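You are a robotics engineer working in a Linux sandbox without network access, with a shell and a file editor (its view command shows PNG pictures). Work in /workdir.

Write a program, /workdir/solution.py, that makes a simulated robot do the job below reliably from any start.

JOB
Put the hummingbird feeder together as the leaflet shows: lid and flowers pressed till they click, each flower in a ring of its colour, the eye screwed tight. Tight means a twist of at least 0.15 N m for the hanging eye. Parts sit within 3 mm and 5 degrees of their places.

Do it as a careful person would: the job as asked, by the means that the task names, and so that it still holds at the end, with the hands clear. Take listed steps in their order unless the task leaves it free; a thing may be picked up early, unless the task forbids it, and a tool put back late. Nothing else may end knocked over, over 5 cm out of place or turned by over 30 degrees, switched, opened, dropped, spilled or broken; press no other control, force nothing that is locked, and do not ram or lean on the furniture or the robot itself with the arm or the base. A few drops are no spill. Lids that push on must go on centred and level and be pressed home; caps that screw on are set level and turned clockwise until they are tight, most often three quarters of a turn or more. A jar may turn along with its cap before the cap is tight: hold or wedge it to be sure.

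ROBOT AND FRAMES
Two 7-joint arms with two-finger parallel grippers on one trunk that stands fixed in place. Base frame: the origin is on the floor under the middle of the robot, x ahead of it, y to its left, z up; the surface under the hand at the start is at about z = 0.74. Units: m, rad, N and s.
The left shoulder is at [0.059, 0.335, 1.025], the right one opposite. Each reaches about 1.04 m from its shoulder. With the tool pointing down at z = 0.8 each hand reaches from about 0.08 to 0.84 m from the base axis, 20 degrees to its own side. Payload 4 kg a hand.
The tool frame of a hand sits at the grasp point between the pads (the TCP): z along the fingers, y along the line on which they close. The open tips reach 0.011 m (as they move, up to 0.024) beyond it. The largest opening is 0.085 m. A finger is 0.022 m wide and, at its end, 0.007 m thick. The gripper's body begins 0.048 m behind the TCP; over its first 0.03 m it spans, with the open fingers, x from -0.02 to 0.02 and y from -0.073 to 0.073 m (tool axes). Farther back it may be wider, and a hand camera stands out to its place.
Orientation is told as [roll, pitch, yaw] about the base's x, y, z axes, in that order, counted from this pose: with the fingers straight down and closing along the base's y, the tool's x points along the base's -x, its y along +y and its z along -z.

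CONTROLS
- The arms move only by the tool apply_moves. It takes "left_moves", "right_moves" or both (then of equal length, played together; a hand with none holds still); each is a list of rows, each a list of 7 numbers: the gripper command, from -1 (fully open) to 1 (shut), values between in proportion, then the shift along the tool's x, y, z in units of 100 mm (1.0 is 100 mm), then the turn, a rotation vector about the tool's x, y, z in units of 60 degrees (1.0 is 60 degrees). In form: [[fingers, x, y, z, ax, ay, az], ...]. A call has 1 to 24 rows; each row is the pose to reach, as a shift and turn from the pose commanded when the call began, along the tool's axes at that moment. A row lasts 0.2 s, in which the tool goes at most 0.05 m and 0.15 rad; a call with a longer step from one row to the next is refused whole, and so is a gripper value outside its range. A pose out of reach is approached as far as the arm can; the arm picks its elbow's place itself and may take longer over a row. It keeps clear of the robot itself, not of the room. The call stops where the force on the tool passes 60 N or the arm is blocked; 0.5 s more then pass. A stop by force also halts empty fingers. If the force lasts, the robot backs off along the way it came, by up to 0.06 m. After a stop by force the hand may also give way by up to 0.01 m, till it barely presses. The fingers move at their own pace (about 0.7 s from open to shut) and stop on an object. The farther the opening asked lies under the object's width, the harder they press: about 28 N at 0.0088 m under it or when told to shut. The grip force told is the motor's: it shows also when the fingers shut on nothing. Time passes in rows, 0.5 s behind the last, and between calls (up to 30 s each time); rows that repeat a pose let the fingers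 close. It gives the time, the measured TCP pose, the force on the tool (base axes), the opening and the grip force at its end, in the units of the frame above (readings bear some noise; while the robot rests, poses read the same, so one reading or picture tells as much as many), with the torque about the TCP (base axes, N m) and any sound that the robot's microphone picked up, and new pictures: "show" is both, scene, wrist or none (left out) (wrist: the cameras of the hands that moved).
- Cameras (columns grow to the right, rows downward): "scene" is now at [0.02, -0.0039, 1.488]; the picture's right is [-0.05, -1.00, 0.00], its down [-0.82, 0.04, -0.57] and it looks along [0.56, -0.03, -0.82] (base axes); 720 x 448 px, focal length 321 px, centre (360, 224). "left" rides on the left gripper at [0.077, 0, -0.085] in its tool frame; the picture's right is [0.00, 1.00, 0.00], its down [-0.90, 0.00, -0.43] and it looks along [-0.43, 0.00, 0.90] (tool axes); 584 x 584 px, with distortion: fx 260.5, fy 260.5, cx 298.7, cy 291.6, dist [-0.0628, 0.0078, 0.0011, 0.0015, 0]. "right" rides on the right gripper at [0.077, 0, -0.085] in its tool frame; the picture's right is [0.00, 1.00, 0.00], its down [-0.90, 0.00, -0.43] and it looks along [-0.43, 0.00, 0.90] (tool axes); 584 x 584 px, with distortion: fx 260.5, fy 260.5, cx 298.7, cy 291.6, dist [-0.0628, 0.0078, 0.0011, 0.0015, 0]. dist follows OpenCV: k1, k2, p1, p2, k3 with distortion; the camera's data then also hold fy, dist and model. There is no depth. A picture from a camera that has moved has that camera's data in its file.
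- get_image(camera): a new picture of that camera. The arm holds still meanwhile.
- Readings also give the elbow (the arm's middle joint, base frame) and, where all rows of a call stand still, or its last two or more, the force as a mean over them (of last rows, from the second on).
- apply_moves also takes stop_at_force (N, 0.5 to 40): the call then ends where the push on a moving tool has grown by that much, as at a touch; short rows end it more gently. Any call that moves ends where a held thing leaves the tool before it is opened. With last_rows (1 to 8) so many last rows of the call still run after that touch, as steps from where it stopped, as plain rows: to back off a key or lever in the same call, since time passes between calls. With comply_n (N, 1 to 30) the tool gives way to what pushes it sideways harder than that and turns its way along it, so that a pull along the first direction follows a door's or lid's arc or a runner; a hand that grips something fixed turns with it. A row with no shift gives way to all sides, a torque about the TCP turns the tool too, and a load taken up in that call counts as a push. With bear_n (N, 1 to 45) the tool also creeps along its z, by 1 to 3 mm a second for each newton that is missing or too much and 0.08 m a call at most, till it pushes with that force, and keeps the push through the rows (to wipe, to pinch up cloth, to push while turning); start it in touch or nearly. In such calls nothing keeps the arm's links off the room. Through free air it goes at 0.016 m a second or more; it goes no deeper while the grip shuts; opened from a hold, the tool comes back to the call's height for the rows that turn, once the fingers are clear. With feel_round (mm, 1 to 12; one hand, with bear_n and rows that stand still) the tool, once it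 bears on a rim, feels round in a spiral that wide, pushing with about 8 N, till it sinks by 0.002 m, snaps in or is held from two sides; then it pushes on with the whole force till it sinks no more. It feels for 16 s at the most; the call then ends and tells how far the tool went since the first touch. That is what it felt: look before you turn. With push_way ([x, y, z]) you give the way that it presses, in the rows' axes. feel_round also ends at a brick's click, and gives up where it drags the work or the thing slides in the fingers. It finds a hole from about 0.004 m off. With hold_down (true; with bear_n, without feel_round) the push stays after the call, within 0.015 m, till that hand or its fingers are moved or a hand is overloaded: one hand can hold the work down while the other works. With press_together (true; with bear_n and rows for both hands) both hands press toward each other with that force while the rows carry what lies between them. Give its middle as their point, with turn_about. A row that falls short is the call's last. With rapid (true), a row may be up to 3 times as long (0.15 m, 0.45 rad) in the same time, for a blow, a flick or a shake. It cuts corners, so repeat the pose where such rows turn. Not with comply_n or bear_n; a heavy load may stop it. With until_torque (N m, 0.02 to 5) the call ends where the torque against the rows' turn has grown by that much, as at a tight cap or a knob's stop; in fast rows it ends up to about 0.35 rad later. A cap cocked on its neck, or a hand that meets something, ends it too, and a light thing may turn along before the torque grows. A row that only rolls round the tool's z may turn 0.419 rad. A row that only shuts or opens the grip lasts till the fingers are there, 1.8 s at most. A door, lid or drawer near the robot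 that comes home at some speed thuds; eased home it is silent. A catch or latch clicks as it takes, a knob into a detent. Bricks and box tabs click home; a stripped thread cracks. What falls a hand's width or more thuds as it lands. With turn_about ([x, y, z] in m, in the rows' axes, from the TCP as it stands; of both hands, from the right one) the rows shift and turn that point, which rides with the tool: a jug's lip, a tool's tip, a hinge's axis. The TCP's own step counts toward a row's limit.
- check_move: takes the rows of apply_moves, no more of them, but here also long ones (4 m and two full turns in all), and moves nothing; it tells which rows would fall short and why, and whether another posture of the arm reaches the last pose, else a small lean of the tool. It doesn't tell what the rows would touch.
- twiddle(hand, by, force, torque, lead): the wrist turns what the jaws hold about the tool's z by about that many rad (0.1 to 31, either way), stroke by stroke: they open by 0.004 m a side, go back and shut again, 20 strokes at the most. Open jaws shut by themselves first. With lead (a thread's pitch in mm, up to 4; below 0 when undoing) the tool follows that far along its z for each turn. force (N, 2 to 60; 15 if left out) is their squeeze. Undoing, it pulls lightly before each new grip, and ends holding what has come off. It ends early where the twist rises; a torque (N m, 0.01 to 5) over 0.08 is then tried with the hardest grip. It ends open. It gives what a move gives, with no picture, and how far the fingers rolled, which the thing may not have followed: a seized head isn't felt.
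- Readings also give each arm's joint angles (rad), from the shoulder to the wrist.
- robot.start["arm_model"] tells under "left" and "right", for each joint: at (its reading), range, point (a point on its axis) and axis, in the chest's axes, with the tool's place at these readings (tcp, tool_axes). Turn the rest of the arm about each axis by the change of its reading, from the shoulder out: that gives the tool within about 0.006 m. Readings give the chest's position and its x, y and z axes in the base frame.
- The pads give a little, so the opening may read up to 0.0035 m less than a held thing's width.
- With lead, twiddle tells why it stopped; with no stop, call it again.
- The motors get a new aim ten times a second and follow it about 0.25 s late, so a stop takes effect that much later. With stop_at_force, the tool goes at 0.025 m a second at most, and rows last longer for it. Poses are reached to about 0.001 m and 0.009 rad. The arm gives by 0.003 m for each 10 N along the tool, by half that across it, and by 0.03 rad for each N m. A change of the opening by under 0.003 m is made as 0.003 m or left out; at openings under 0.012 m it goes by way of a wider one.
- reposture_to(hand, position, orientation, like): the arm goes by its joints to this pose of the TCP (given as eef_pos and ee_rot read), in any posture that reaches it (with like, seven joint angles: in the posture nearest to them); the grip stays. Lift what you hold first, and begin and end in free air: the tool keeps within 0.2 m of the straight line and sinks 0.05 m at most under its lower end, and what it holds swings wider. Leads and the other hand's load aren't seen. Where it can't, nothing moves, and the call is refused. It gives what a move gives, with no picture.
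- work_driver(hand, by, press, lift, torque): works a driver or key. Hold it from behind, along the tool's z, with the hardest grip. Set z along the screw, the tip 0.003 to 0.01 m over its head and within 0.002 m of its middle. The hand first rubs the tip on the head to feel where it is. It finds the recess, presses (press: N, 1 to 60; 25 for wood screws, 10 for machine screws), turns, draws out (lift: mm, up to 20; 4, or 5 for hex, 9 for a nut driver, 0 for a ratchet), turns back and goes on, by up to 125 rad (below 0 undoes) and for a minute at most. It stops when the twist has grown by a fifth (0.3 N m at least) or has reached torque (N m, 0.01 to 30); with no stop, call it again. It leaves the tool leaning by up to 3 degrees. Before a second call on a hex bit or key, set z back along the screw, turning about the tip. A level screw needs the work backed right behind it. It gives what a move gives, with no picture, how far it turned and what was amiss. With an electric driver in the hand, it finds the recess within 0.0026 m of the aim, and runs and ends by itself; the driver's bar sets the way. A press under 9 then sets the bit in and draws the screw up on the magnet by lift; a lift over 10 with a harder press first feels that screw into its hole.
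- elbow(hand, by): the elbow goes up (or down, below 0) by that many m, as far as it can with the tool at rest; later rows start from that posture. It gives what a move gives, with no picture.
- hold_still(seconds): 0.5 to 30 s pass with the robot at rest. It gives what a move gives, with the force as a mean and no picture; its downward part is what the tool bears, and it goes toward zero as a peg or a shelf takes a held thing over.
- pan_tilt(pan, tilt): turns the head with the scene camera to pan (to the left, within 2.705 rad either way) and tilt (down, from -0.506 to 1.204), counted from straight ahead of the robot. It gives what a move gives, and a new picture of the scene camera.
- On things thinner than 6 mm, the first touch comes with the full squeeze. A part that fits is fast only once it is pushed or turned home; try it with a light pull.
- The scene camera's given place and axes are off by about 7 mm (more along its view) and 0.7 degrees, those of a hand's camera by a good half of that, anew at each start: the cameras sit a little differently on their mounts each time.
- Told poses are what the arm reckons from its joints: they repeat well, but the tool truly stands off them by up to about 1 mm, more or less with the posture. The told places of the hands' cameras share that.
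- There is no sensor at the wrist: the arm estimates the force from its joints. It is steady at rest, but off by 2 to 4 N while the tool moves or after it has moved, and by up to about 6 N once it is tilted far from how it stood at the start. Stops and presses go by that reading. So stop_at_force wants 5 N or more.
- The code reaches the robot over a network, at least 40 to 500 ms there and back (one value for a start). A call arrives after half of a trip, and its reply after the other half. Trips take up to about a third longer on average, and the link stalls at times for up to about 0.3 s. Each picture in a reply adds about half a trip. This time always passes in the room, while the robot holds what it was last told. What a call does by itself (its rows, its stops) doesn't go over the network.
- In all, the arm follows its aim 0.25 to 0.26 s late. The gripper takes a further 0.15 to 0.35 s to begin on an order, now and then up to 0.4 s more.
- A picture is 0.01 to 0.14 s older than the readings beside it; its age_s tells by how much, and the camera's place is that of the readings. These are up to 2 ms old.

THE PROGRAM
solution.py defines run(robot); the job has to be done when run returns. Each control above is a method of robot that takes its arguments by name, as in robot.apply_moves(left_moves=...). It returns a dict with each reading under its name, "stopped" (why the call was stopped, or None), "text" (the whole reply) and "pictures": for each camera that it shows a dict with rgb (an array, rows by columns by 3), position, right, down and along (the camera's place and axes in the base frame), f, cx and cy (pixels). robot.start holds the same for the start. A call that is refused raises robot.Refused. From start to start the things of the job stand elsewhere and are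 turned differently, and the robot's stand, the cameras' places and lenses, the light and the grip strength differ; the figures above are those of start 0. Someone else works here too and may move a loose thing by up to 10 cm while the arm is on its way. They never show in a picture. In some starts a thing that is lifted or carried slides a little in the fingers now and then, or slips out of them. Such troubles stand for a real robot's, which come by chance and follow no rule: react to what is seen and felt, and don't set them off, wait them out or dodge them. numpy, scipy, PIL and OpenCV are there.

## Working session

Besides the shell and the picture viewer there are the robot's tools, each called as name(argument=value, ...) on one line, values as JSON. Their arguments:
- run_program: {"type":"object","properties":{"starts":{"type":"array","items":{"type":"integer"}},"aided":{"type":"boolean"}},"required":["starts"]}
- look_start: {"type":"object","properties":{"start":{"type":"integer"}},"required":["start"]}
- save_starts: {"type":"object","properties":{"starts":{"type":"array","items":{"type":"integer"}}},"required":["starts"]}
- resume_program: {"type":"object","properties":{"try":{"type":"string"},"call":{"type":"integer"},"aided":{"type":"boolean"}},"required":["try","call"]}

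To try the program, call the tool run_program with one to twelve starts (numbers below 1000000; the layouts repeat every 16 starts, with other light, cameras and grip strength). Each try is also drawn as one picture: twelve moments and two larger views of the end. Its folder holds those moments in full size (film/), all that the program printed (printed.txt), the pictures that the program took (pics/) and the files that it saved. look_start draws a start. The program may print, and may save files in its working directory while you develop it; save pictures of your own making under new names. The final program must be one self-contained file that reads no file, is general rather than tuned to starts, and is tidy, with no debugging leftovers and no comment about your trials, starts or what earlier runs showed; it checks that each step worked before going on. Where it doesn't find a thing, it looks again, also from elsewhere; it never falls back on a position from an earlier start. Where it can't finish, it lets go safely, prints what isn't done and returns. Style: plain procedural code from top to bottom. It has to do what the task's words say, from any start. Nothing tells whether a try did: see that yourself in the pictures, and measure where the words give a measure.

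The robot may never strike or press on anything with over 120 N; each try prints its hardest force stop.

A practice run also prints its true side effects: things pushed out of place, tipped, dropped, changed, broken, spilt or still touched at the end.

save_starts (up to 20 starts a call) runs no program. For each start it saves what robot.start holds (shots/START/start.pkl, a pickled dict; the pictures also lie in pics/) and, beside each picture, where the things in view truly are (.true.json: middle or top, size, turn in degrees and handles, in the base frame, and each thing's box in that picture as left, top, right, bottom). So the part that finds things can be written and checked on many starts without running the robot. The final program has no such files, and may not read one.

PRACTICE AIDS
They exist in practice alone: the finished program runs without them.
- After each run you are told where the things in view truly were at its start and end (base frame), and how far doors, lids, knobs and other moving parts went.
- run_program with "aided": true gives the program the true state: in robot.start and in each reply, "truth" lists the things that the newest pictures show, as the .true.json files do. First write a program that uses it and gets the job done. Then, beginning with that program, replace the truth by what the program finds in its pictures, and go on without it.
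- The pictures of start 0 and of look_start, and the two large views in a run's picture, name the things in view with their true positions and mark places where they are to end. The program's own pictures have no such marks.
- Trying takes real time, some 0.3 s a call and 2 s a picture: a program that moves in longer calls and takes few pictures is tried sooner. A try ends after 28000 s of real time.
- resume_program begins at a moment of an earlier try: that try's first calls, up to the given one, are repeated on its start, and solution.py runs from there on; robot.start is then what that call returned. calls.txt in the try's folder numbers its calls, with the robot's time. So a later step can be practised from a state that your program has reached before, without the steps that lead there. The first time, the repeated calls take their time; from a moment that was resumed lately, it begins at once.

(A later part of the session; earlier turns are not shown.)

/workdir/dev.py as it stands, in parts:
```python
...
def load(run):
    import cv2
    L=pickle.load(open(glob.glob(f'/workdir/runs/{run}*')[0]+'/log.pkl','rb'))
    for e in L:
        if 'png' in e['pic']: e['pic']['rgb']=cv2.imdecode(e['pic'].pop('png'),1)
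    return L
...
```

```bash
cd /workdir; ls; ls src runs; wc -l src/*.py dev.py; cat src/10_head.py src/20_geometry.py src/25_shapes.py
```

```text
cam.py
dev.py
lib.py
pics
runs
sheet.py
shots
solution.py
src
start0
t_col.py
t_spot.py
runs:
002_start1
003_start0
004_start0
005_start11
005_start7
005_start8
006_start11
007_start11
008_start11
009_start11
010_start11
011_start11
012_start11
013_start11
014_start11
015_start11
016_start11
017_start11
018_start11
019_start11
020_start11
022_start103

src:
10_head.py
20_geometry.py
25_shapes.py
30_arms.py
40_pictures.py
   40 src/10_head.py
   43 src/20_geometry.py
   76 src/25_shapes.py
  166 src/30_arms.py
  163 src/40_pictures.py
   43 dev.py
  531 total
"""Puts the hummingbird feeder together as its leaflet shows.

Order: lid, yellow flowers, white flowers, perch ring, spacer tube, ant moat, hanging eye.
Poses are 4x4 matrices in the base frame. A part's own frame has its origin in the middle
of its foot and its z along the axis that stands upright in the finished feeder.
"""
from types import SimpleNamespace

import cv2
import numpy as np
from numpy.linalg import inv, norm
from scipy.optimize import least_squares, minimize
from scipy.spatial.transform import Rotation

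HANDS = ("left", "right")
SIDE = {"left": 1.0, "right": -1.0}
OTHER = {"left": "right", "right": "left"}
UP = np.array([0.0, 0.0, 1.0])
TOOL_DOWN = np.diag([-1.0, 1.0, -1.0])

# The robot.
UPPER_ARM, FOREARM, WRIST_TO_TCP = 0.4208, 0.3143, 0.3095
JOINT_LIMITS = np.array([3.05, 2.19, 3.05, 2.53, 3.05, 2.04, 3.05])
REACH = 0.715
FULL_OPENING = 0.085
CAMERA_IN_TOOL = np.array([0.077, 0.0, -0.085])
TRAVEL_Z = 1.0

TABLE = 0.74
THIRD = 2 * np.pi / 3
# The large parts as seen from above: their tone, between two radii.
LARGE = {"dish": ("white", 0.03, 0.072), "lid": ("red", 0.03, 0.075), "perch": ("dark", 0.092, 0.099)}

bot = SimpleNamespace()


class Trouble(Exception):
    """A step went wrong in a way that another attempt may put right."""


# ---------------------------------------------------------------- geometry

def frame(position=(0, 0, 0), rotvec=(0, 0, 0)):
    pose = np.eye(4)
    pose[:3, :3] = Rotation.from_rotvec(rotvec).as_matrix()
    pose[:3, 3] = position
    return pose


def shifted(pose, shift):
    return frame(shift) @ pose


def apply(pose, points):
    return np.asarray(points) @ pose[:3, :3].T + pose[:3, 3]


def rotvec_of(pose):
    return Rotation.from_matrix(pose[:3, :3]).as_rotvec()


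def heading(angle):
    return np.stack([np.cos(angle), np.sin(angle), np.zeros_like(angle)], axis=-1)


def bearing_of(vector):
    return np.arctan2(vector[1], vector[0])


def wrapped(angle, period=2 * np.pi):
    return (angle + period / 2) % period - period / 2


def tool_pose(position, bearing, lean):
    """Fingers down, the camera's side toward the bearing, the wrist leaning away from that side."""
    return frame(position, bearing * UP) @ frame(rotvec=(0, -lean, 0)) @ frame(rotvec=(np.pi, 0, 0))


def camera_over(point, height, pose):
    """The pose with the same orientation that has the hand's camera straight over the point."""
    return shifted(pose, point + height * UP - apply(pose, CAMERA_IN_TOOL))


# ---------------------------------------------------------------- shapes

def turned(*profile):
    """Points on a convex solid of revolution, from (radius, height) pairs in mm."""
    rings = [radius * heading(np.linspace(0, 2 * np.pi, 10 + int(radius), endpoint=False)) + height * UP
             for radius, height in profile]
    return np.vstack(rings) / 1000


def wire(path, radius):
    """Convex pieces of a wire that runs through the points of the path, all in mm."""
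    ball = np.vstack([turned((radius, 0), (0.7 * radius, 0.7 * radius), (0.7 * radius, -0.7 * radius)),
                      np.outer([radius, -radius], UP) / 1000])[::2]
    return [np.vstack([ball + a / 1000, ball + b / 1000]) for a, b in zip(path, path[1:])]


def spokes_and_rim():
    rim = wire(96 * heading(np.linspace(0, 2 * np.pi, 37)) + 2.5 * UP, 2.5)
    spokes = [wire(np.outer(np.linspace(21, 96, 16), heading(k * THIRD)) + 2.5 * UP, 2.5) for k in range(3)]
    return rim + sum(spokes, [])


# Each part as a list of convex pieces; the piece that the fingers take comes first.
FLOWER_SHAPE = [turned((12.8, 12), (12.8, 18), (12.8, 25)), turned((3, 0), (4, 3), (4, 12))]
SHAPES = {
    "dish": [turned((64, 0), (72, 32)), turned(*[(3.5, height) for height in range(30, 121, 6)])],
    "lid": [turned((14, 11), (14, 24)), turned((76, 0), (76, 11))],
    "yellow flower": FLOWER_SHAPE,
    "white flower": FLOWER_SHAPE,
    "perch": [turned((19, 0), (19, 14))] + spokes_and_rim(),
    "spacer": [turned((9, 0), (9, 12), (9, 24), (9, 35))],
    "moat": [turned((28, 0), (28, 12), (28, 24))],
    "eye": [turned((13, 0), (13, 16))] + wire(13.3 * heading(np.linspace(0, 2 * np.pi, 13))[:, [0, 2, 1]] + 31 * UP, 2.8),
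}


def points_of(kind, pose):
    return apply(pose, np.vstack(SHAPES[kind]))


def finger_reach(opening):
    """How far the finger tips lie beyond the TCP."""
    return np.sqrt(0.05715 ** 2 - (opening / 2 - 0.0049) ** 2) - 0.0325


def hand_boxes(opening):
    """The hand as boxes in the tool frame, each as its lowest and its highest corner."""
    pad, tip = opening / 2, finger_reach(opening)
    finger = np.array([[[-0.011, pad, tip - 0.015], [0.011, pad + 0.009, tip]],
                       [[-0.011, pad, tip - 0.037], [0.011, pad + 0.014, tip - 0.015]],
                       [[-0.02, pad - 0.004, -0.048], [0.02, pad + 0.04, tip - 0.036]]])
    body = np.array([[[-0.02, -0.073, -0.1], [0.02, 0.073, -0.048]],
                     [[-0.058, -0.02, -0.118], [-0.02, 0.02, -0.082]],
                     [[0.03, -0.014, -0.118], [0.096, 0.014, -0.085]],
                     [[0.03, -0.046, -0.17], [0.075, 0.046, -0.135]],
                     [[-0.042, -0.042, -0.36], [0.042, 0.042, -0.1]]])
    return np.sort(np.concatenate([finger, finger * [1, -1, 1], body]), axis=1)


def box_points(boxes, count):
    shares = np.stack(np.meshgrid(*[np.linspace(0, 1, count)] * 3), axis=-1).reshape(-1, 3)
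    return boxes[:, :1] + shares * (boxes[:, 1:] - boxes[:, :1])


def hand_points(pose, opening):
    return apply(pose, box_points(hand_boxes(opening), 4).reshape(-1, 3))


def clearance(pose, opening, obstacles):
    """The least distance between the hand and the obstacles' points."""
    near = apply(inv(pose), obstacles[norm(obstacles - apply(pose, [0, 0, -0.06]), axis=1) < 0.16])
    boxes = hand_boxes(opening)
    beyond = np.maximum(np.maximum(boxes[:, :1] - near, near - boxes[:, 1:]), 0)
    return np.sqrt(np.sum(beyond ** 2, axis=2).min(initial=1.0))
```

```bash
cd /workdir; cat src/30_arms.py src/40_pictures.py; cat dev.py; cat solution.py
```

```text
# ---------------------------------------------------------------- arms

def shoulder(hand):
    return np.array([0.059, 0.335 * SIDE[hand], 1.025])


def outward(hand, point):
    return bearing_of(point - shoulder(hand))


def shoulder_to_wrist(hand, pose):
    return apply(pose, [0, 0, -WRIST_TO_TCP]) - shoulder(hand)


def zyz_angles(rotations):
    return np.stack([np.arctan2(rotations[:, 1, 2], rotations[:, 0, 2]),
                     np.arccos(np.clip(rotations[:, 2, 2], -1, 1)),
                     np.arctan2(rotations[:, 2, 1], -rotations[:, 2, 0])], axis=1)


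def postures(hand, pose):
    """Joint angles that reach the pose, for several swings of the elbow and both bends of the wrist,
    with a cost for each. The cost is infinite where the pose is out of reach."""
    swings = np.tile(np.radians([5, 15, 25, 35, 45, 55]), 2)
    flipped = np.arange(len(swings)) >= len(swings) // 2
    line = shoulder_to_wrist(hand, pose)
    span = norm(line)
    if not 0.27 < span < REACH:
        return np.zeros((len(swings), 7)), np.full(len(swings), np.inf)
    along = line / span
    across = np.cross(UP, along) / norm(along[:2])
    to_elbow = (UPPER_ARM ** 2 - FOREARM ** 2 + span ** 2) / (2 * span)
    bulge = np.outer(np.cos(swings), np.cross(along, across)) + np.outer(np.sin(swings), SIDE[hand] * across)
    elbows = to_elbow * along + np.sqrt(UPPER_ARM ** 2 - to_elbow ** 2) * bulge
    upper, fore, hinge = elbows / UPPER_ARM, (line - elbows) / FOREARM, np.cross(bulge, along)
    at_shoulder = zyz_angles(np.stack([np.cross(hinge, upper), hinge, upper], axis=2))
    at_elbow = np.arccos(np.sum(upper * fore, axis=1))
    at_wrist = zyz_angles(np.stack([np.cross(hinge, fore), hinge, fore], axis=1) @ pose[:3, :3] * [-1, -1, 1])
    at_wrist[flipped] = wrapped(at_wrist[flipped] * [1, -1, 1] + [np.pi, 0, np.pi])
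    side = SIDE[hand]
    joints = np.column_stack([at_shoulder, at_elbow, at_wrist]) * [-side, 1, side, 1, side, 1, side]
    spare = (JOINT_LIMITS - np.abs(joints)).min(axis=1)
    cost = (np.maximum(0.7 - spare, 0) * 4 + np.maximum(0.6 - np.abs(joints[:, 5]), 0) * 3
            + np.abs(swings - 0.4) * 0.5 + max(span - 0.66, 0) * 15 + flipped * 0.2)
    return joints, np.where(spare > 0.15, cost, np.inf)


def lifted(hand, pose):
    """The pose at travelling height, drawn in or pushed out as far as the arm needs there."""
    pose = shifted(pose, max(TRAVEL_Z - pose[2, 3], 0) * UP)
    line = shoulder_to_wrist(hand, pose)
    level = np.sqrt(np.clip(line @ line, 0.32 ** 2, 0.68 ** 2) - line[2] ** 2)
    return shifted(pose, (level - norm(line[:2])) * heading(bearing_of(line)))


def best_posture(hand, poses):
    """The cost of passing through the poses in one posture, and that posture's joint angles at the first."""
    joints, costs = zip(*(postures(hand, pose) for pose in poses))
    total = np.mean(costs, axis=0) + 0.3 * np.ptp(joints, axis=0).max(axis=1) ** 2
    return total.min(), joints[0][total.argmin()]


def effort(hand, *poses):
    """The cost of coming down from travelling height through the poses; infinite if the arm can't."""
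    return best_posture(hand, [lifted(hand, poses[0]), *poses])[0]


def pose_of(hand):
    pose = frame(bot.reply[hand + "_eef_pos"])
    pose[:3, :3] = Rotation.from_euler("xyz", bot.reply[hand + "_ee_rot"]).as_matrix() @ TOOL_DOWN
    return pose


def width_of(hand):
    return bot.reply[hand + "_gripper_width"]


def call(control, **arguments):
    bot.reply = getattr(bot.robot, control)(**arguments)
    bot.sounds += str(bot.reply.get("heard", ""))
    return bot.reply


def play(hand, steps, **options):
    """Plays rows given as (shift, rotation vector) in the tool's axes. Returns why they stopped, if they did."""
    fingers = 1 - 2 * bot.opening[hand] / FULL_OPENING
    rows = [[float(v) for v in (fingers, *(shift * 10), *(turn / np.radians(60)))] for shift, turn in steps]
    return call("apply_moves", **{hand + "_moves": rows}, **options)["stopped"]


def rest(hand, rows=1, **options):
    return play(hand, [(np.zeros(3), np.zeros(3))] * rows, **options)


def move(hand, target, step=0.04, swing=0.14, **options):
    """Moves the tool in a straight line. Returns why it stopped early, if it did."""
    while True:
        way = inv(bot.aim[hand]) @ target
        shift, turn = way[:3, 3], rotvec_of(way)
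        count = int(max(norm(shift) / step, norm(turn) / swing)) + 1
        shares = np.minimum(np.arange(1, min(count + 1, 24) + 1) / count, 1)
        stopped = play(hand, [(shift * share, turn * share) for share in shares], **options)
        aim = bot.aim[hand] @ frame(shift * shares[-1], turn * shares[-1])
        gap = inv(aim) @ pose_of(hand)
        # Rows count from the commanded pose, which isn't told: it is tracked, and drawn toward the measured one.
        astray = stopped or norm(gap[:3, 3]) > 0.003 or norm(rotvec_of(gap)) > 0.03
        bot.aim[hand] = pose_of(hand) if astray else aim @ frame(gap[:3, 3] / 4, rotvec_of(gap) / 4)
        if stopped or shares[-1] == 1:
            return stopped


def off_by(hand, target):
    gap = inv(target) @ pose_of(hand)
    return max(norm(gap[:3, 3]), 0.05 * norm(rotvec_of(gap)))


def go(hand, target, tolerance=0.004, **options):
    """Moves through free air, and makes sure that the tool has arrived."""
    for _ in range(3):
        if move(hand, target, **options):
            raise Trouble(f"the {hand} hand was stopped: {bot.reply['stopped']}")
        if off_by(hand, target) < tolerance:
            return
    if off_by(hand, target) > 0.004:
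        raise Trouble(f"the {hand} hand fell short")


def set_opening(hand, opening):
    bot.opening[hand] = float(np.clip(opening, 0, FULL_OPENING))
    rest(hand, 2)


def rise(hand):
    """Goes straight up until clear of everything on the table, then on to travelling height."""
    here = pose_of(hand)
    if here[2, 3] < 0.9:
        move(hand, shifted(here, (0.91 - here[2, 3]) * UP))
    if here[2, 3] < TRAVEL_Z - 0.01:
        move(hand, lifted(hand, here))


def travel(hand, target, *onward):
    """Goes to a pose above the things on the table, in a posture that also suits the poses that follow."""
    via = lifted(hand, target)
    cost, joints = best_posture(hand, [via, target, *onward])
    if not np.isfinite(cost):
        raise Trouble(f"the {hand} hand can't reach there")
    rise(hand)
    orientation = Rotation.from_matrix(via[:3, :3] @ TOOL_DOWN).as_euler("xyz")
    try:
        call("reposture_to", hand=hand, position=via[:3, 3].tolist(), orientation=orientation.tolist(),
             like=joints.tolist())
    except bot.robot.Refused as refusal:
        raise Trouble(f"the {hand} arm found no way: {refusal}") from refusal
    bot.aim[hand] = pose_of(hand)
    if bot.reply["stopped"]:
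        raise Trouble(f"the {hand} hand was stopped: {bot.reply['stopped']}")
    go(hand, target)


def park(hand):
    place = tool_pose([0.33, 0.47 * SIDE[hand], 1.02], 0.45 * SIDE[hand], 0)
    if off_by(hand, place) > 0.02:
        travel(hand, place)


# ---------------------------------------------------------------- pictures

def view_from(picture, mount, hidden):
    """A picture with its camera. Colours are put on a scale that spreads out the highlights and the shadows;
    a fourth channel is 0 where the convex pieces in `hidden` cover the picture."""
    told = frame(picture["position"])
    told[:3, :3] = Rotation.from_matrix(np.column_stack([picture[k] for k in ("right", "down", "along")])).as_matrix()
    view = SimpleNamespace(told=told, pose=told @ mount, dist=picture["dist"],
                           focal=np.array([picture["f"], picture["fy"]]),
                           middle=np.array([picture["cx"], picture["cy"]]))
    rgb = cv2.GaussianBlur(picture["rgb"].astype(np.float32), (0, 0), 0.6)
    free = np.ones(rgb.shape[:2], np.uint8)
    for piece in hidden:
        cv2.fillConvexPoly(free, cv2.convexHull(project(view, piece).astype(np.int32)), 0)
    view.image = np.dstack([np.log((rgb + 10) / (290 - rgb)), cv2.erode(free, np.ones((13, 13)))]).astype(np.float32)
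    view.bare = np.dstack([view.image[..., :3], np.ones(free.shape)]).astype(np.float32)
    return view


def look(hand):
    tool = pose_of(hand)
    hidden = [apply(tool, box) for box in box_points(hand_boxes(width_of(hand))[:7], 3)]
    if bot.held[hand]:
        hidden += [apply(tool @ bot.held[hand].pose, piece) for piece in SHAPES[bot.held[hand].kind]]
    return view_from(bot.robot.get_image(camera=hand)["pictures"][hand], bot.mount[hand], hidden)


def project(view, points):
    local = apply(inv(view.pose), points)
    depth = np.maximum(local[..., 2], 0.3 * norm(local, axis=-1))
    x, y = local[..., 0] / depth, local[..., 1] / depth
    k1, k2, p1, p2, k3 = view.dist
    r2 = x * x + y * y
    radial = 1 + r2 * (k1 + r2 * (k2 + r2 * k3))
    bent = [x * radial + 2 * p1 * x * y + p2 * (r2 + 2 * x * x), y * radial + 2 * p2 * x * y + p1 * (r2 + 2 * y * y)]
    return np.stack(bent, axis=-1) * view.focal + view.middle


def sample(image, pixels):
    flat = pixels.astype(np.float32).reshape(-1, pixels.shape[-2], 2)
    return cv2.remap(image, flat, None, cv2.INTER_LINEAR).reshape(*pixels.shape[:-1], -1)


def grid(middle, count, pitch):
    """A level square of points around the middle, x along the columns and y along the rows."""
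    steps = np.arange(-count, count + 1) * pitch
    return middle + np.stack(np.meshgrid(steps, steps, [0.0]), axis=-1)[:, :, 0]


def on_level(view, points, level):
    """Where the camera's lines of sight through the points meet that height."""
    eye = view.pose[:3, 3]
    return eye + (points - eye) * ((level - eye[2]) / (points[..., 2:] - eye[2]))


def tones(view, middle, count, pitch):
    """The picture as seen from above on a level, with maps from 0 to 1 of the parts' colours.
    Colours are judged against those of the table top nearby, which evens out light and exposure."""
    below = grid(np.append(view.pose[:2, 3], TABLE), 30, 0.008)
    table = sample(view.image, project(view, below)).reshape(-1, 4)
    table = table[(table[:, 3] > 0.9) & (table[:, 0] < table[:, 1] - 0.05)]
    if len(table) < 100:
        raise Trouble("the table top isn't in view")
    points = grid(middle, count, pitch)
    image = sample(view.image, project(view, points))
    seen = image[..., 3] > 0.99
    red, light, blue = np.moveaxis(image[..., :3] - np.median(table[:, :3], axis=0), 2, 0)
    warm, yellow = red - light, light - blue
    plain = (seen & (np.abs(warm) < 0.2) & (np.abs(yellow) < 0.25) & (np.abs(light + 0.2) < 0.9)).astype(np.float32)
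    box = (int(0.08 / pitch),) * 2
    light = light - cv2.blur(light * plain, box) / (cv2.blur(plain, box) + 0.02)

    def ramp(value, threshold, width):
        return np.clip((value - threshold) / width + 0.5, 0, 1) * seen

    return {"points": points, "seen": seen.astype(np.float32), "table": plain,
            "red": ramp(warm - 0.7 * yellow, 0.75, 0.4),
            "yellow": ramp(yellow - 0.7 * warm, 0.25, 0.25),
            "white": ramp(light, 0.55, 0.4) * ramp(-yellow, -0.25, 0.15) * ramp(-warm, -0.75, 0.2),
            "dark": ramp(-light, 0.45, 0.7) * ramp(-warm, -0.75, 0.2),
            "black": ramp(1.5 * warm - light, 0.95, 0.5) * ramp(-warm, -0.6, 0.2) * ramp(-yellow, -0.25, 0.15)}


def ring_mean(values, seen, inner, outer):
    """For each pixel, the mean of the values that are seen in a ring round it; radii in pixels."""
    radius = norm(grid(np.zeros(3), int(outer), 1.0), axis=2)
    ring = ((inner <= radius) & (radius <= outer)).astype(np.float32)
    total, count = (cv2.filter2D(image, -1, ring / ring.sum(), borderType=cv2.BORDER_CONSTANT) for image in (values, seen))
    return total / np.maximum(count, 0.65)


def spot_large(view, kind, level):
    """The middle of the dish, lid or perch, and how clearly it shows: about 1 at best."""
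    tone, inner, outer = LARGE[kind]
    pitch = 0.002
    maps = tones(view, np.append(view.pose[:2, 3], level), 190, pitch)
    score = ring_mean(maps[tone], maps["seen"], inner / pitch, outer / pitch)
    score -= ring_mean(maps[tone], maps["seen"], outer / pitch + 2, outer / pitch + 6)
    best = np.unravel_index(score.argmax(), score.shape)
    return maps["points"][best], score[best]


def spot_small(view):
    """The flowers, spacers, moats and eyes that the picture seems to show, each with a rough place."""
    pitch = 0.001
    maps = tones(view, np.append(view.pose[:2, 3], TABLE + 0.016), 330, pitch)
    found = []
    for tone, thinnest in (("yellow", 3), ("white", 7), ("black", 7), ("red", 7)):
        mask = cv2.morphologyEx((maps[tone] > 0.5).astype(np.uint8), cv2.MORPH_OPEN,
                                cv2.getStructuringElement(cv2.MORPH_ELLIPSE, (thinnest, thinnest)))
        for outline in cv2.findContours(mask, cv2.RETR_LIST, cv2.CHAIN_APPROX_NONE)[0]:
            (column, row), radius = cv2.minEnclosingCircle(outline)
            area = -cv2.contourArea(outline, oriented=True)
            if not 4 < radius < 42 or area < 1.1 * radius ** 2:
                continue
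            around = np.array([column, row]) + (radius + 5) * heading(np.linspace(0, 2 * np.pi, 36))[None, :, :2]
            share = {name: sample(maps[name], around).mean() for name in ("seen", "table", "red", "white")}
            inside = cv2.fillPoly(np.zeros_like(mask), [outline], 1) > 0
            kind = small_kind(tone, radius, area, maps["white"][inside].mean(), maps["dark"][inside].mean(), share)
            place = maps["points"][int(row), int(column)]
            if kind and share["seen"] > 0.85:
                found.append(SimpleNamespace(kind=kind, place=place, doubt=norm((place - view.pose[:3, 3])[:2]),
                                             info=(round(radius, 1), int(area), maps["dark"][inside].mean(), share)))
    return found


def small_kind(tone, radius, area, white, dark, share):
    """What a patch of colour may be, from its size in mm and from what lies round it."""
    if tone == "red":
        return "moat" if radius > 24 and share["table"] > 0.4 else None
    if tone == "black":
        return "spacer" if radius < 27 and share["table"] > 0.6 else None
    if share["white"] > 0.4 or radius < 11:
        return None
    if tone == "white":
        return "white flower" if radius < 23 and area > 330 else None
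    if radius > 20.5 and dark > 0.05:
        return "eye" if radius < 32 else None
    return "yellow flower" if radius < 23 and area > 330 else None


def round_centre(view, image, guess, inner, outer, search):
    """The common centre of the round edges between two radii, on the level of the guess, whatever their colours.
    Also tells for what share of the way round the clearest of them shows."""
    pixel = norm(guess - view.pose[:3, 3]) / view.focal[0]
    pitch = pixel / 2
    count = int((outer + search) / pitch) + 12
    flat = sample(image, project(view, grid(guess, count, pitch)))
    radii = np.arange(inner, outer + pixel / 2, 0.8 * pixel)
    spokes = radii[:, None, None] * heading(np.linspace(0, 2 * np.pi, 40, endpoint=False))[:, :2] / pitch
    centre = np.zeros(3)
    for steps, step in ((int(search / pixel) + 1, pixel), (3, pixel / 3), (3, pixel / 9)):
        centres = grid(centre, steps, step).reshape(-1, 3)
        rings = sample(flat, (count + centres[:, None, None, :2] / pitch + spokes).reshape(len(centres), -1, 2))
        rings = rings.reshape(len(centres), len(radii), -1, 4)
        slopes = np.diff(rings[..., :3], axis=1) * (np.minimum(rings[:, 1:, :, 3:], rings[:, :-1, :, 3:]) > 0.99)
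        slopes /= np.sqrt(np.einsum("...c,...c", slopes, slopes)[..., None] + 0.25 ** 2)
        agreement = np.sum(slopes.mean(axis=2) ** 2, axis=2)
        best = agreement.sum(axis=1).argmax()
        centre = centres[best]
    return guess + centre, np.sqrt(agreement[best].max())


import glob,pickle,time,json,os
import numpy as np
np.set_printoptions(precision=4,suppress=True,linewidth=170)
def source(): return ''.join(open(f).read() for f in sorted(glob.glob('/workdir/src/*.py')))
class Proxy:
    def __init__(s,robot,verbose=1):
        s._r=robot; s.start=robot.start; s.Refused=robot.Refused; s.log=[]; s.last=robot.start; s.verbose=verbose; s.n=0; s.tag=''; s.seen={}
    def __getattr__(s,name):
        f=getattr(s._r,name)
        def g(**kw):
            s.n+=1
            try: r=f(**kw)
            except s.Refused as e:
                print('      REFUSED',name,str(e)[:300]); raise
            if 'left_eef_pos' in r: s.last=r
            for c,p in (r.get('pictures') or {}).items():
                s.log.append(dict(n=s.n,tag=s.tag,h=c,pic=p,r={k:v for k,v in s.last.items() if k not in('pictures','text','arm_model','truth')},truth=r.get('truth')))
            if name!='get_image' and name!='check_move':
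                h=kw.get('hand') or ('left' if 'left_moves' in kw else 'right')
                extra={k:v for k,v in r.items() if k not in s.start and 'joints allow' not in k and 'mean force' not in k and k not in('pictures','truth') and not k.startswith('stopped') and 'still pressing' not in k}
                if s.verbose>1 or (s.verbose and (r['stopped'] or extra)):
                    opt={k:v for k,v in kw.items() if k in('stop_at_force','bear_n','feel_round','until_torque')}
                    print(f"    #{s.n} {r['clock']:.1f} {name[:5]} {h[0]} p",r[h+'_eef_pos'],'F',r[h+'_ft_force'],'w',r[h+'_gripper_width'],r[h+'_grasp_force'],opt or '',(r['stopped'] or '')[:130],extra or '')
            return r
        return g
    def save(s):
        import cv2
        for e in s.log:
            if 'rgb' in e['pic']:
                p=dict(e['pic']); p['png']=cv2.imencode('.png',p.pop('rgb'))[1]; e['pic']=p
        pickle.dump(s.log,open('log.pkl','wb'))
def load(run):
    import cv2
    L=pickle.load(open(glob.glob(f'/workdir/runs/{run}*')[0]+'/log.pkl','rb'))
    for e in L:
        if 'png' in e['pic']: e['pic']['rgb']=cv2.imdecode(e['pic'].pop('png'),1)
    return L
NAMES={'feeder dish':'dish','red feeder lid':'lid','yellow feeder flower':'yellow flower','white feeder flower':'white flower','perch ring':'perch','spacer tube':'spacer','ant moat':'moat','hanging eye':'eye'}
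def mkview(G,pic,r,h,mount=None,held=None):
    from types import SimpleNamespace as NS
    G['bot'].reply=r; G['bot'].held={h:held}; G['bot'].mount={h:np.eye(4) if mount is None else mount}
    G['bot'].robot=NS(get_image=lambda camera:{'pictures':{h:pic}})
    return G['look'](h)
exec(open('/workdir/dev.py').read())
exec(source())
def run(robot):
    P=Proxy(robot,1)
    try: main(P)
    finally: P.save()
def main(robot):
    bot.robot=robot; bot.reply=robot.start; bot.sounds=''
    bot.aim={h:pose_of(h) for h in HANDS}; bot.opening={h:FULL_OPENING for h in HANDS}
    T={}
    def snap(h,tag):
        robot.tag=tag
        r=robot.get_image(camera=h)
        for t in r['truth']: T[(t['name'],round(t['centre'][0],2),round(t['centre'][1],2))]=t
    def rep(h,tag,t0):
        print(f"{tag:24s} dt {bot.reply['clock']-t0:.1f}",h[0],np.array(bot.reply[h+'_joint angles']),'elbow',bot.reply[h+'_elbow'])
    park('right')
    for h,ys in (('left',(0.12,0.42)),('right',(-0.12,-0.42))):
        for x,y in ((0.42,ys[0]),(0.64,ys[0]),(0.64,ys[1]),(0.42,ys[1])):
            t0=bot.reply['clock']
            p=np.array([x,y,TABLE]); tp=camera_over(p,0.36,tool_pose(p,0,0.35))
            print('   ik',best_posture(h,[lifted(h,tp),tp]))
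            travel(h,tp); rep(h,f'survey {x} {y}',t0); snap(h,'survey')
        park(h)
    last=None
    for t in sorted(T.values(),key=lambda t:-t['centre'][1]):
        if not any(k in t['name'] for k in ('feeder','perch','spacer','moat','eye','thumb')): continue
        p=np.array(t['centre']); p[2]=0.76
        opts=[]
        for h in HANDS:
            for b in np.radians(np.arange(0,360,30)):
                g=tool_pose(p,b,0.68); l=camera_over(p,0.26,g)
                opts.append((effort(h,l,g),h,b))
        c,h,b=min(opts); g=tool_pose(p,b,0.68); l=camera_over(p,0.26,g)
        if last and last!=h: park(last)
        last=h
        t0=bot.reply['clock']
        print('   ik',round(c,2),round(b,2),best_posture(h,[lifted(h,l),l,g])[1])
        try:
            travel(h,shifted(l,-0.1*heading(b)),l,g); rep(h,t['name'],t0); snap(h,'side '+t['name'])
            go(h,l); snap(h,'top '+t['name']); rep(h,'',t0)
        except Trouble as e: print('TROUBLE',e)
```

View /workdir/start0/pics/000_scene.png

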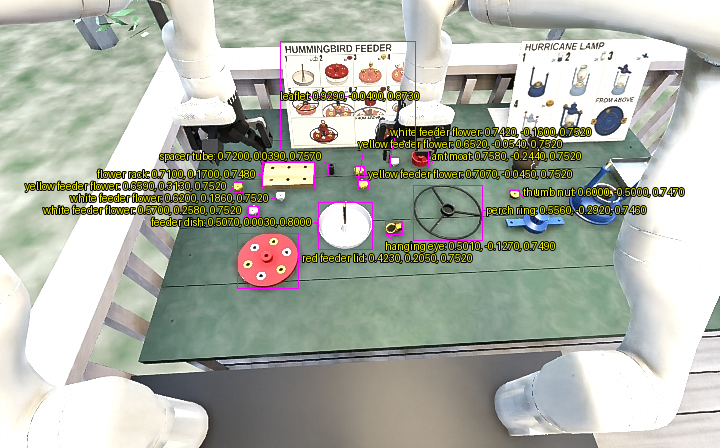

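```bash
cd /workdir; cat sheet.py t_spot.py; ls pics; ls runs/022_start103 runs/022_start103/pics | head -80; python3 -c "
from dev import *
L=load('022')
for i,e in enumerate(L): print(i,e['tag'],e['h'],np.round(e['pic']['position'],3))
print(L[0]['truth'][:3])
"
```

```text
import sys,cv2,numpy as np
from dev import load
L=load(sys.argv[1])
idx=eval(sys.argv[2]) if len(sys.argv)>2 else range(len(L))
ims=[]
for i in idx:
    e=L[i]; im=e['pic']['rgb'][...,::-1]
    if e['h']=='scene': im=cv2.resize(im[40:332,214:506],(584,584),interpolation=cv2.INTER_CUBIC)
    else: im=im[::-1,::-1].copy()
    cv2.putText(im,f"{i} #{e['n']} {e['h'][0]} {e['tag']}",(5,575),0,0.7,(255,255,0),2); ims.append(im)
n=4 if len(ims)>9 else 3 if len(ims)>4 else 2
while len(ims)%n: ims.append(ims[0]*0)
o=np.vstack([np.hstack(ims[i:i+n]) for i in range(0,len(ims),n)])
if n>=3: o=cv2.resize(o,None,fx=2.4/n,fy=2.4/n,interpolation=cv2.INTER_AREA)
cv2.imwrite('pics/a.png',o)
from dev import *
import sys,collections
exec(source())
def cases():
    for s in list(range(16))+list(range(100,120)):
        d=pickle.load(open(f'shots/{s}/start.pkl','rb'))
        T=[t for f in glob.glob(f'shots/{s}/pics/*.true.json') for t in json.load(open(f))['things']]
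        for h in HANDS: yield f'{s}{h[0]}',d['pictures'][h],d,h,T
stat=collections.defaultdict(list); t0=time.time()
for name,pic,r,h,T in cases():
    T=list({(t['name'],tuple(t['centre'])):t for t in T}.values())
    v=mkview(globals(),pic,r,h)
    def vis(p,rad):
        ring=np.array(p)+rad*heading(np.linspace(0,6.28,24)); ring[:,2]=0.755
        return sample(v.image,project(v,ring)[None])[...,3].mean()>0.95 and np.abs((np.array(p)-v.pose[:3,3])[:2]).max()<0.3
    for kind,z in (('dish',0.768),('lid',0.751),('perch',0.744)):
        p,sc=spot_large(v,kind,z); t=[t for t in T if NAMES.get(t['name'])==kind][0]
        e=norm((p-t['centre'])[:2])
        stat[kind+(' hit' if e<0.025 else ' false')].append(sc)
        if e>0.025 and vis(t['centre'],0.08): print(name,'missed',kind,sc)
    F=spot_small(v)
    for f in F:
        near=[t for t in T if norm((f.place-t['centre'])[:2])<0.025]
        if not any(NAMES.get(t['name'])==f.kind for t in near):
            lidp=[t for t in T if 'lid' in t['name']][0]['centre']
            if not any('thumb' in t['name'] for t in near) or f.kind!='yellow flower': print(name,'FALSE',f.kind,f.place.round(3),[t['name'] for t in near],f.info[:3],{k:round(float(x),2) for k,x in f.info[3].items()},'lid %.2f'%norm((f.place-lidp)[:2]))
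        else: stat[f.kind].append([f.info[0],f.info[1],f.info[2],f.info[3]['table']])
    for t in T:
        k=NAMES.get(t['name'])
        if k and k not in LARGE and vis(t['centre'],0.04) and not any(f.kind==k and norm((f.place-t['centre'])[:2])<0.025 for f in F): print(name,'MISSED',k,t['centre'])
for k,x in stat.items(): print(k,len(x),np.percentile(x,[0,10,50,90,100],axis=0).T.round(2).tolist())
print(time.time()-t0)
a.png
b.png
c0.png
c1.png
c2.png
c3.png
scenes0.png
scenes1.png
runs/022_start103:
calls.txt
film
film.png
log.pkl
pics
printed.txt
solution.py

runs/022_start103/pics:
000_left.json
000_left.png
000_right.json
000_right.png
000_scene.json
000_scene.png
007_left.json
007_left.png
011_left.json
011_left.png
014_left.json
014_left.png
018_left.json
018_left.png
025_right.json
025_right.png
028_right.json
028_right.png
032_right.json
032_right.png
036_right.json
036_right.png
043_left.json
043_left.png
045_left.json
045_left.png
054_right.json
054_right.png
056_right.json
056_right.png
062_right.json
062_right.png
064_right.json
064_right.png
072_left.json
072_left.png
074_left.json
074_left.png
079_left.json
079_left.png
081_left.json
081_left.png
086_left.json
086_left.png
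088_left.json
088_left.png
093_left.json
093_left.png
095_left.json
095_left.png
103_right.json
103_right.png
105_right.json
105_right.png
110_right.json
110_right.png
112_right.json
112_right.png
116_right.json
116_right.png
119_right.json
119_right.png
123_right.json
123_right.png
125_right.json
125_right.png
132_left.json
132_left.png
134_left.json
134_left.png
0 survey left [0.419 0.12  1.101]
1 survey left [0.638 0.12  1.101]
2 survey left [0.64  0.42  1.101]
3 survey left [0.42  0.42  1.101]
4 survey right [ 0.421 -0.12   1.1  ]
5 survey right [ 0.64  -0.12   1.101]
6 survey right [ 0.64 -0.42  1.1 ]
7 survey right [ 0.42  -0.42   1.101]
8 side yellow feeder flower left [0.608 0.228 1.021]
9 top yellow feeder flower left [0.695 0.278 1.022]
10 side red feeder lid right [0.426 0.037 1.02 ]
11 top red feeder lid right [0.376 0.124 1.02 ]
12 side yellow feeder flower right [0.42  0.115 1.02 ]
13 top yellow feeder flower right [0.521 0.115 1.02 ]
14 side white feeder flower left [0.592 0.196 1.021]
15 top white feeder flower left [0.592 0.095 1.02 ]
16 side yellow feeder flower left [0.68  0.058 1.021]
17 top yellow feeder flower left [0.781 0.059 1.021]
18 side ant moat left [ 0.608 -0.012  1.02 ]
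19 top ant moat left [0.694 0.038 1.021]
20 side feeder dish left [ 0.454 -0.04   1.021]
21 top feeder dish left [ 0.554 -0.04   1.022]
22 side white feeder flower right [ 0.678 -0.156  1.02 ]
23 top white feeder flower right [ 0.678 -0.055  1.021]
24 side white feeder flower right [ 0.618 -0.072  1.02 ]
25 top white feeder flower right [ 0.704 -0.123  1.021]
26 side spacer tube right [ 0.67  -0.095  1.019]
27 top spacer tube right [ 0.756 -0.146  1.02 ]
28 side hanging eye right [ 0.645 -0.201  1.02 ]
29 top hanging eye right [ 0.732 -0.251  1.02 ]
30 side perch ring left [ 0.431 -0.172  1.021]
31 top perch ring left [ 0.381 -0.259  1.021]
32 side thumb nut right [ 0.55  -0.586  1.02 ]
33 top thumb nut right [ 0.6   -0.5    1.021]
34 side thumb nut right [ 0.552 -0.656  1.02 ]
35 top thumb nut right [ 0.602 -0.569  1.021]
[{'name': 'feeder dish', 'centre': [0.555, -0.04, 0.8], 'size': [0.144, 0.144, 0.12], 'yaw': -90.0, 'tilt': 0, 'foot_top_z': [0.74, 0.86]}, {'name': 'perch ring', 'centre': [0.382, -0.26, 0.746], 'size': [0.197, 0.197, 0.015], 'yaw': 113.0, 'tilt': 0, 'foot_top_z': [0.739, 0.754]}, {'name': 'spacer tube', 'centre': [0.755, -0.145, 0.757], 'size': [0.018, 0.018, 0.035], 'yaw': 150.0, 'tilt': 0, 'foot_top_z': [0.74, 0.775]}]
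```

```bash
cd /workdir; python3 sheet.py 022 "[0,1,2,4,5,6,7,10,11]"; cp pics/a.png pics/b.png; python3 sheet.py 022 "[8,9,14,15,18,19,20,21,26,27,28,29,30,31,32,33]"
```

```text
(no output)
```

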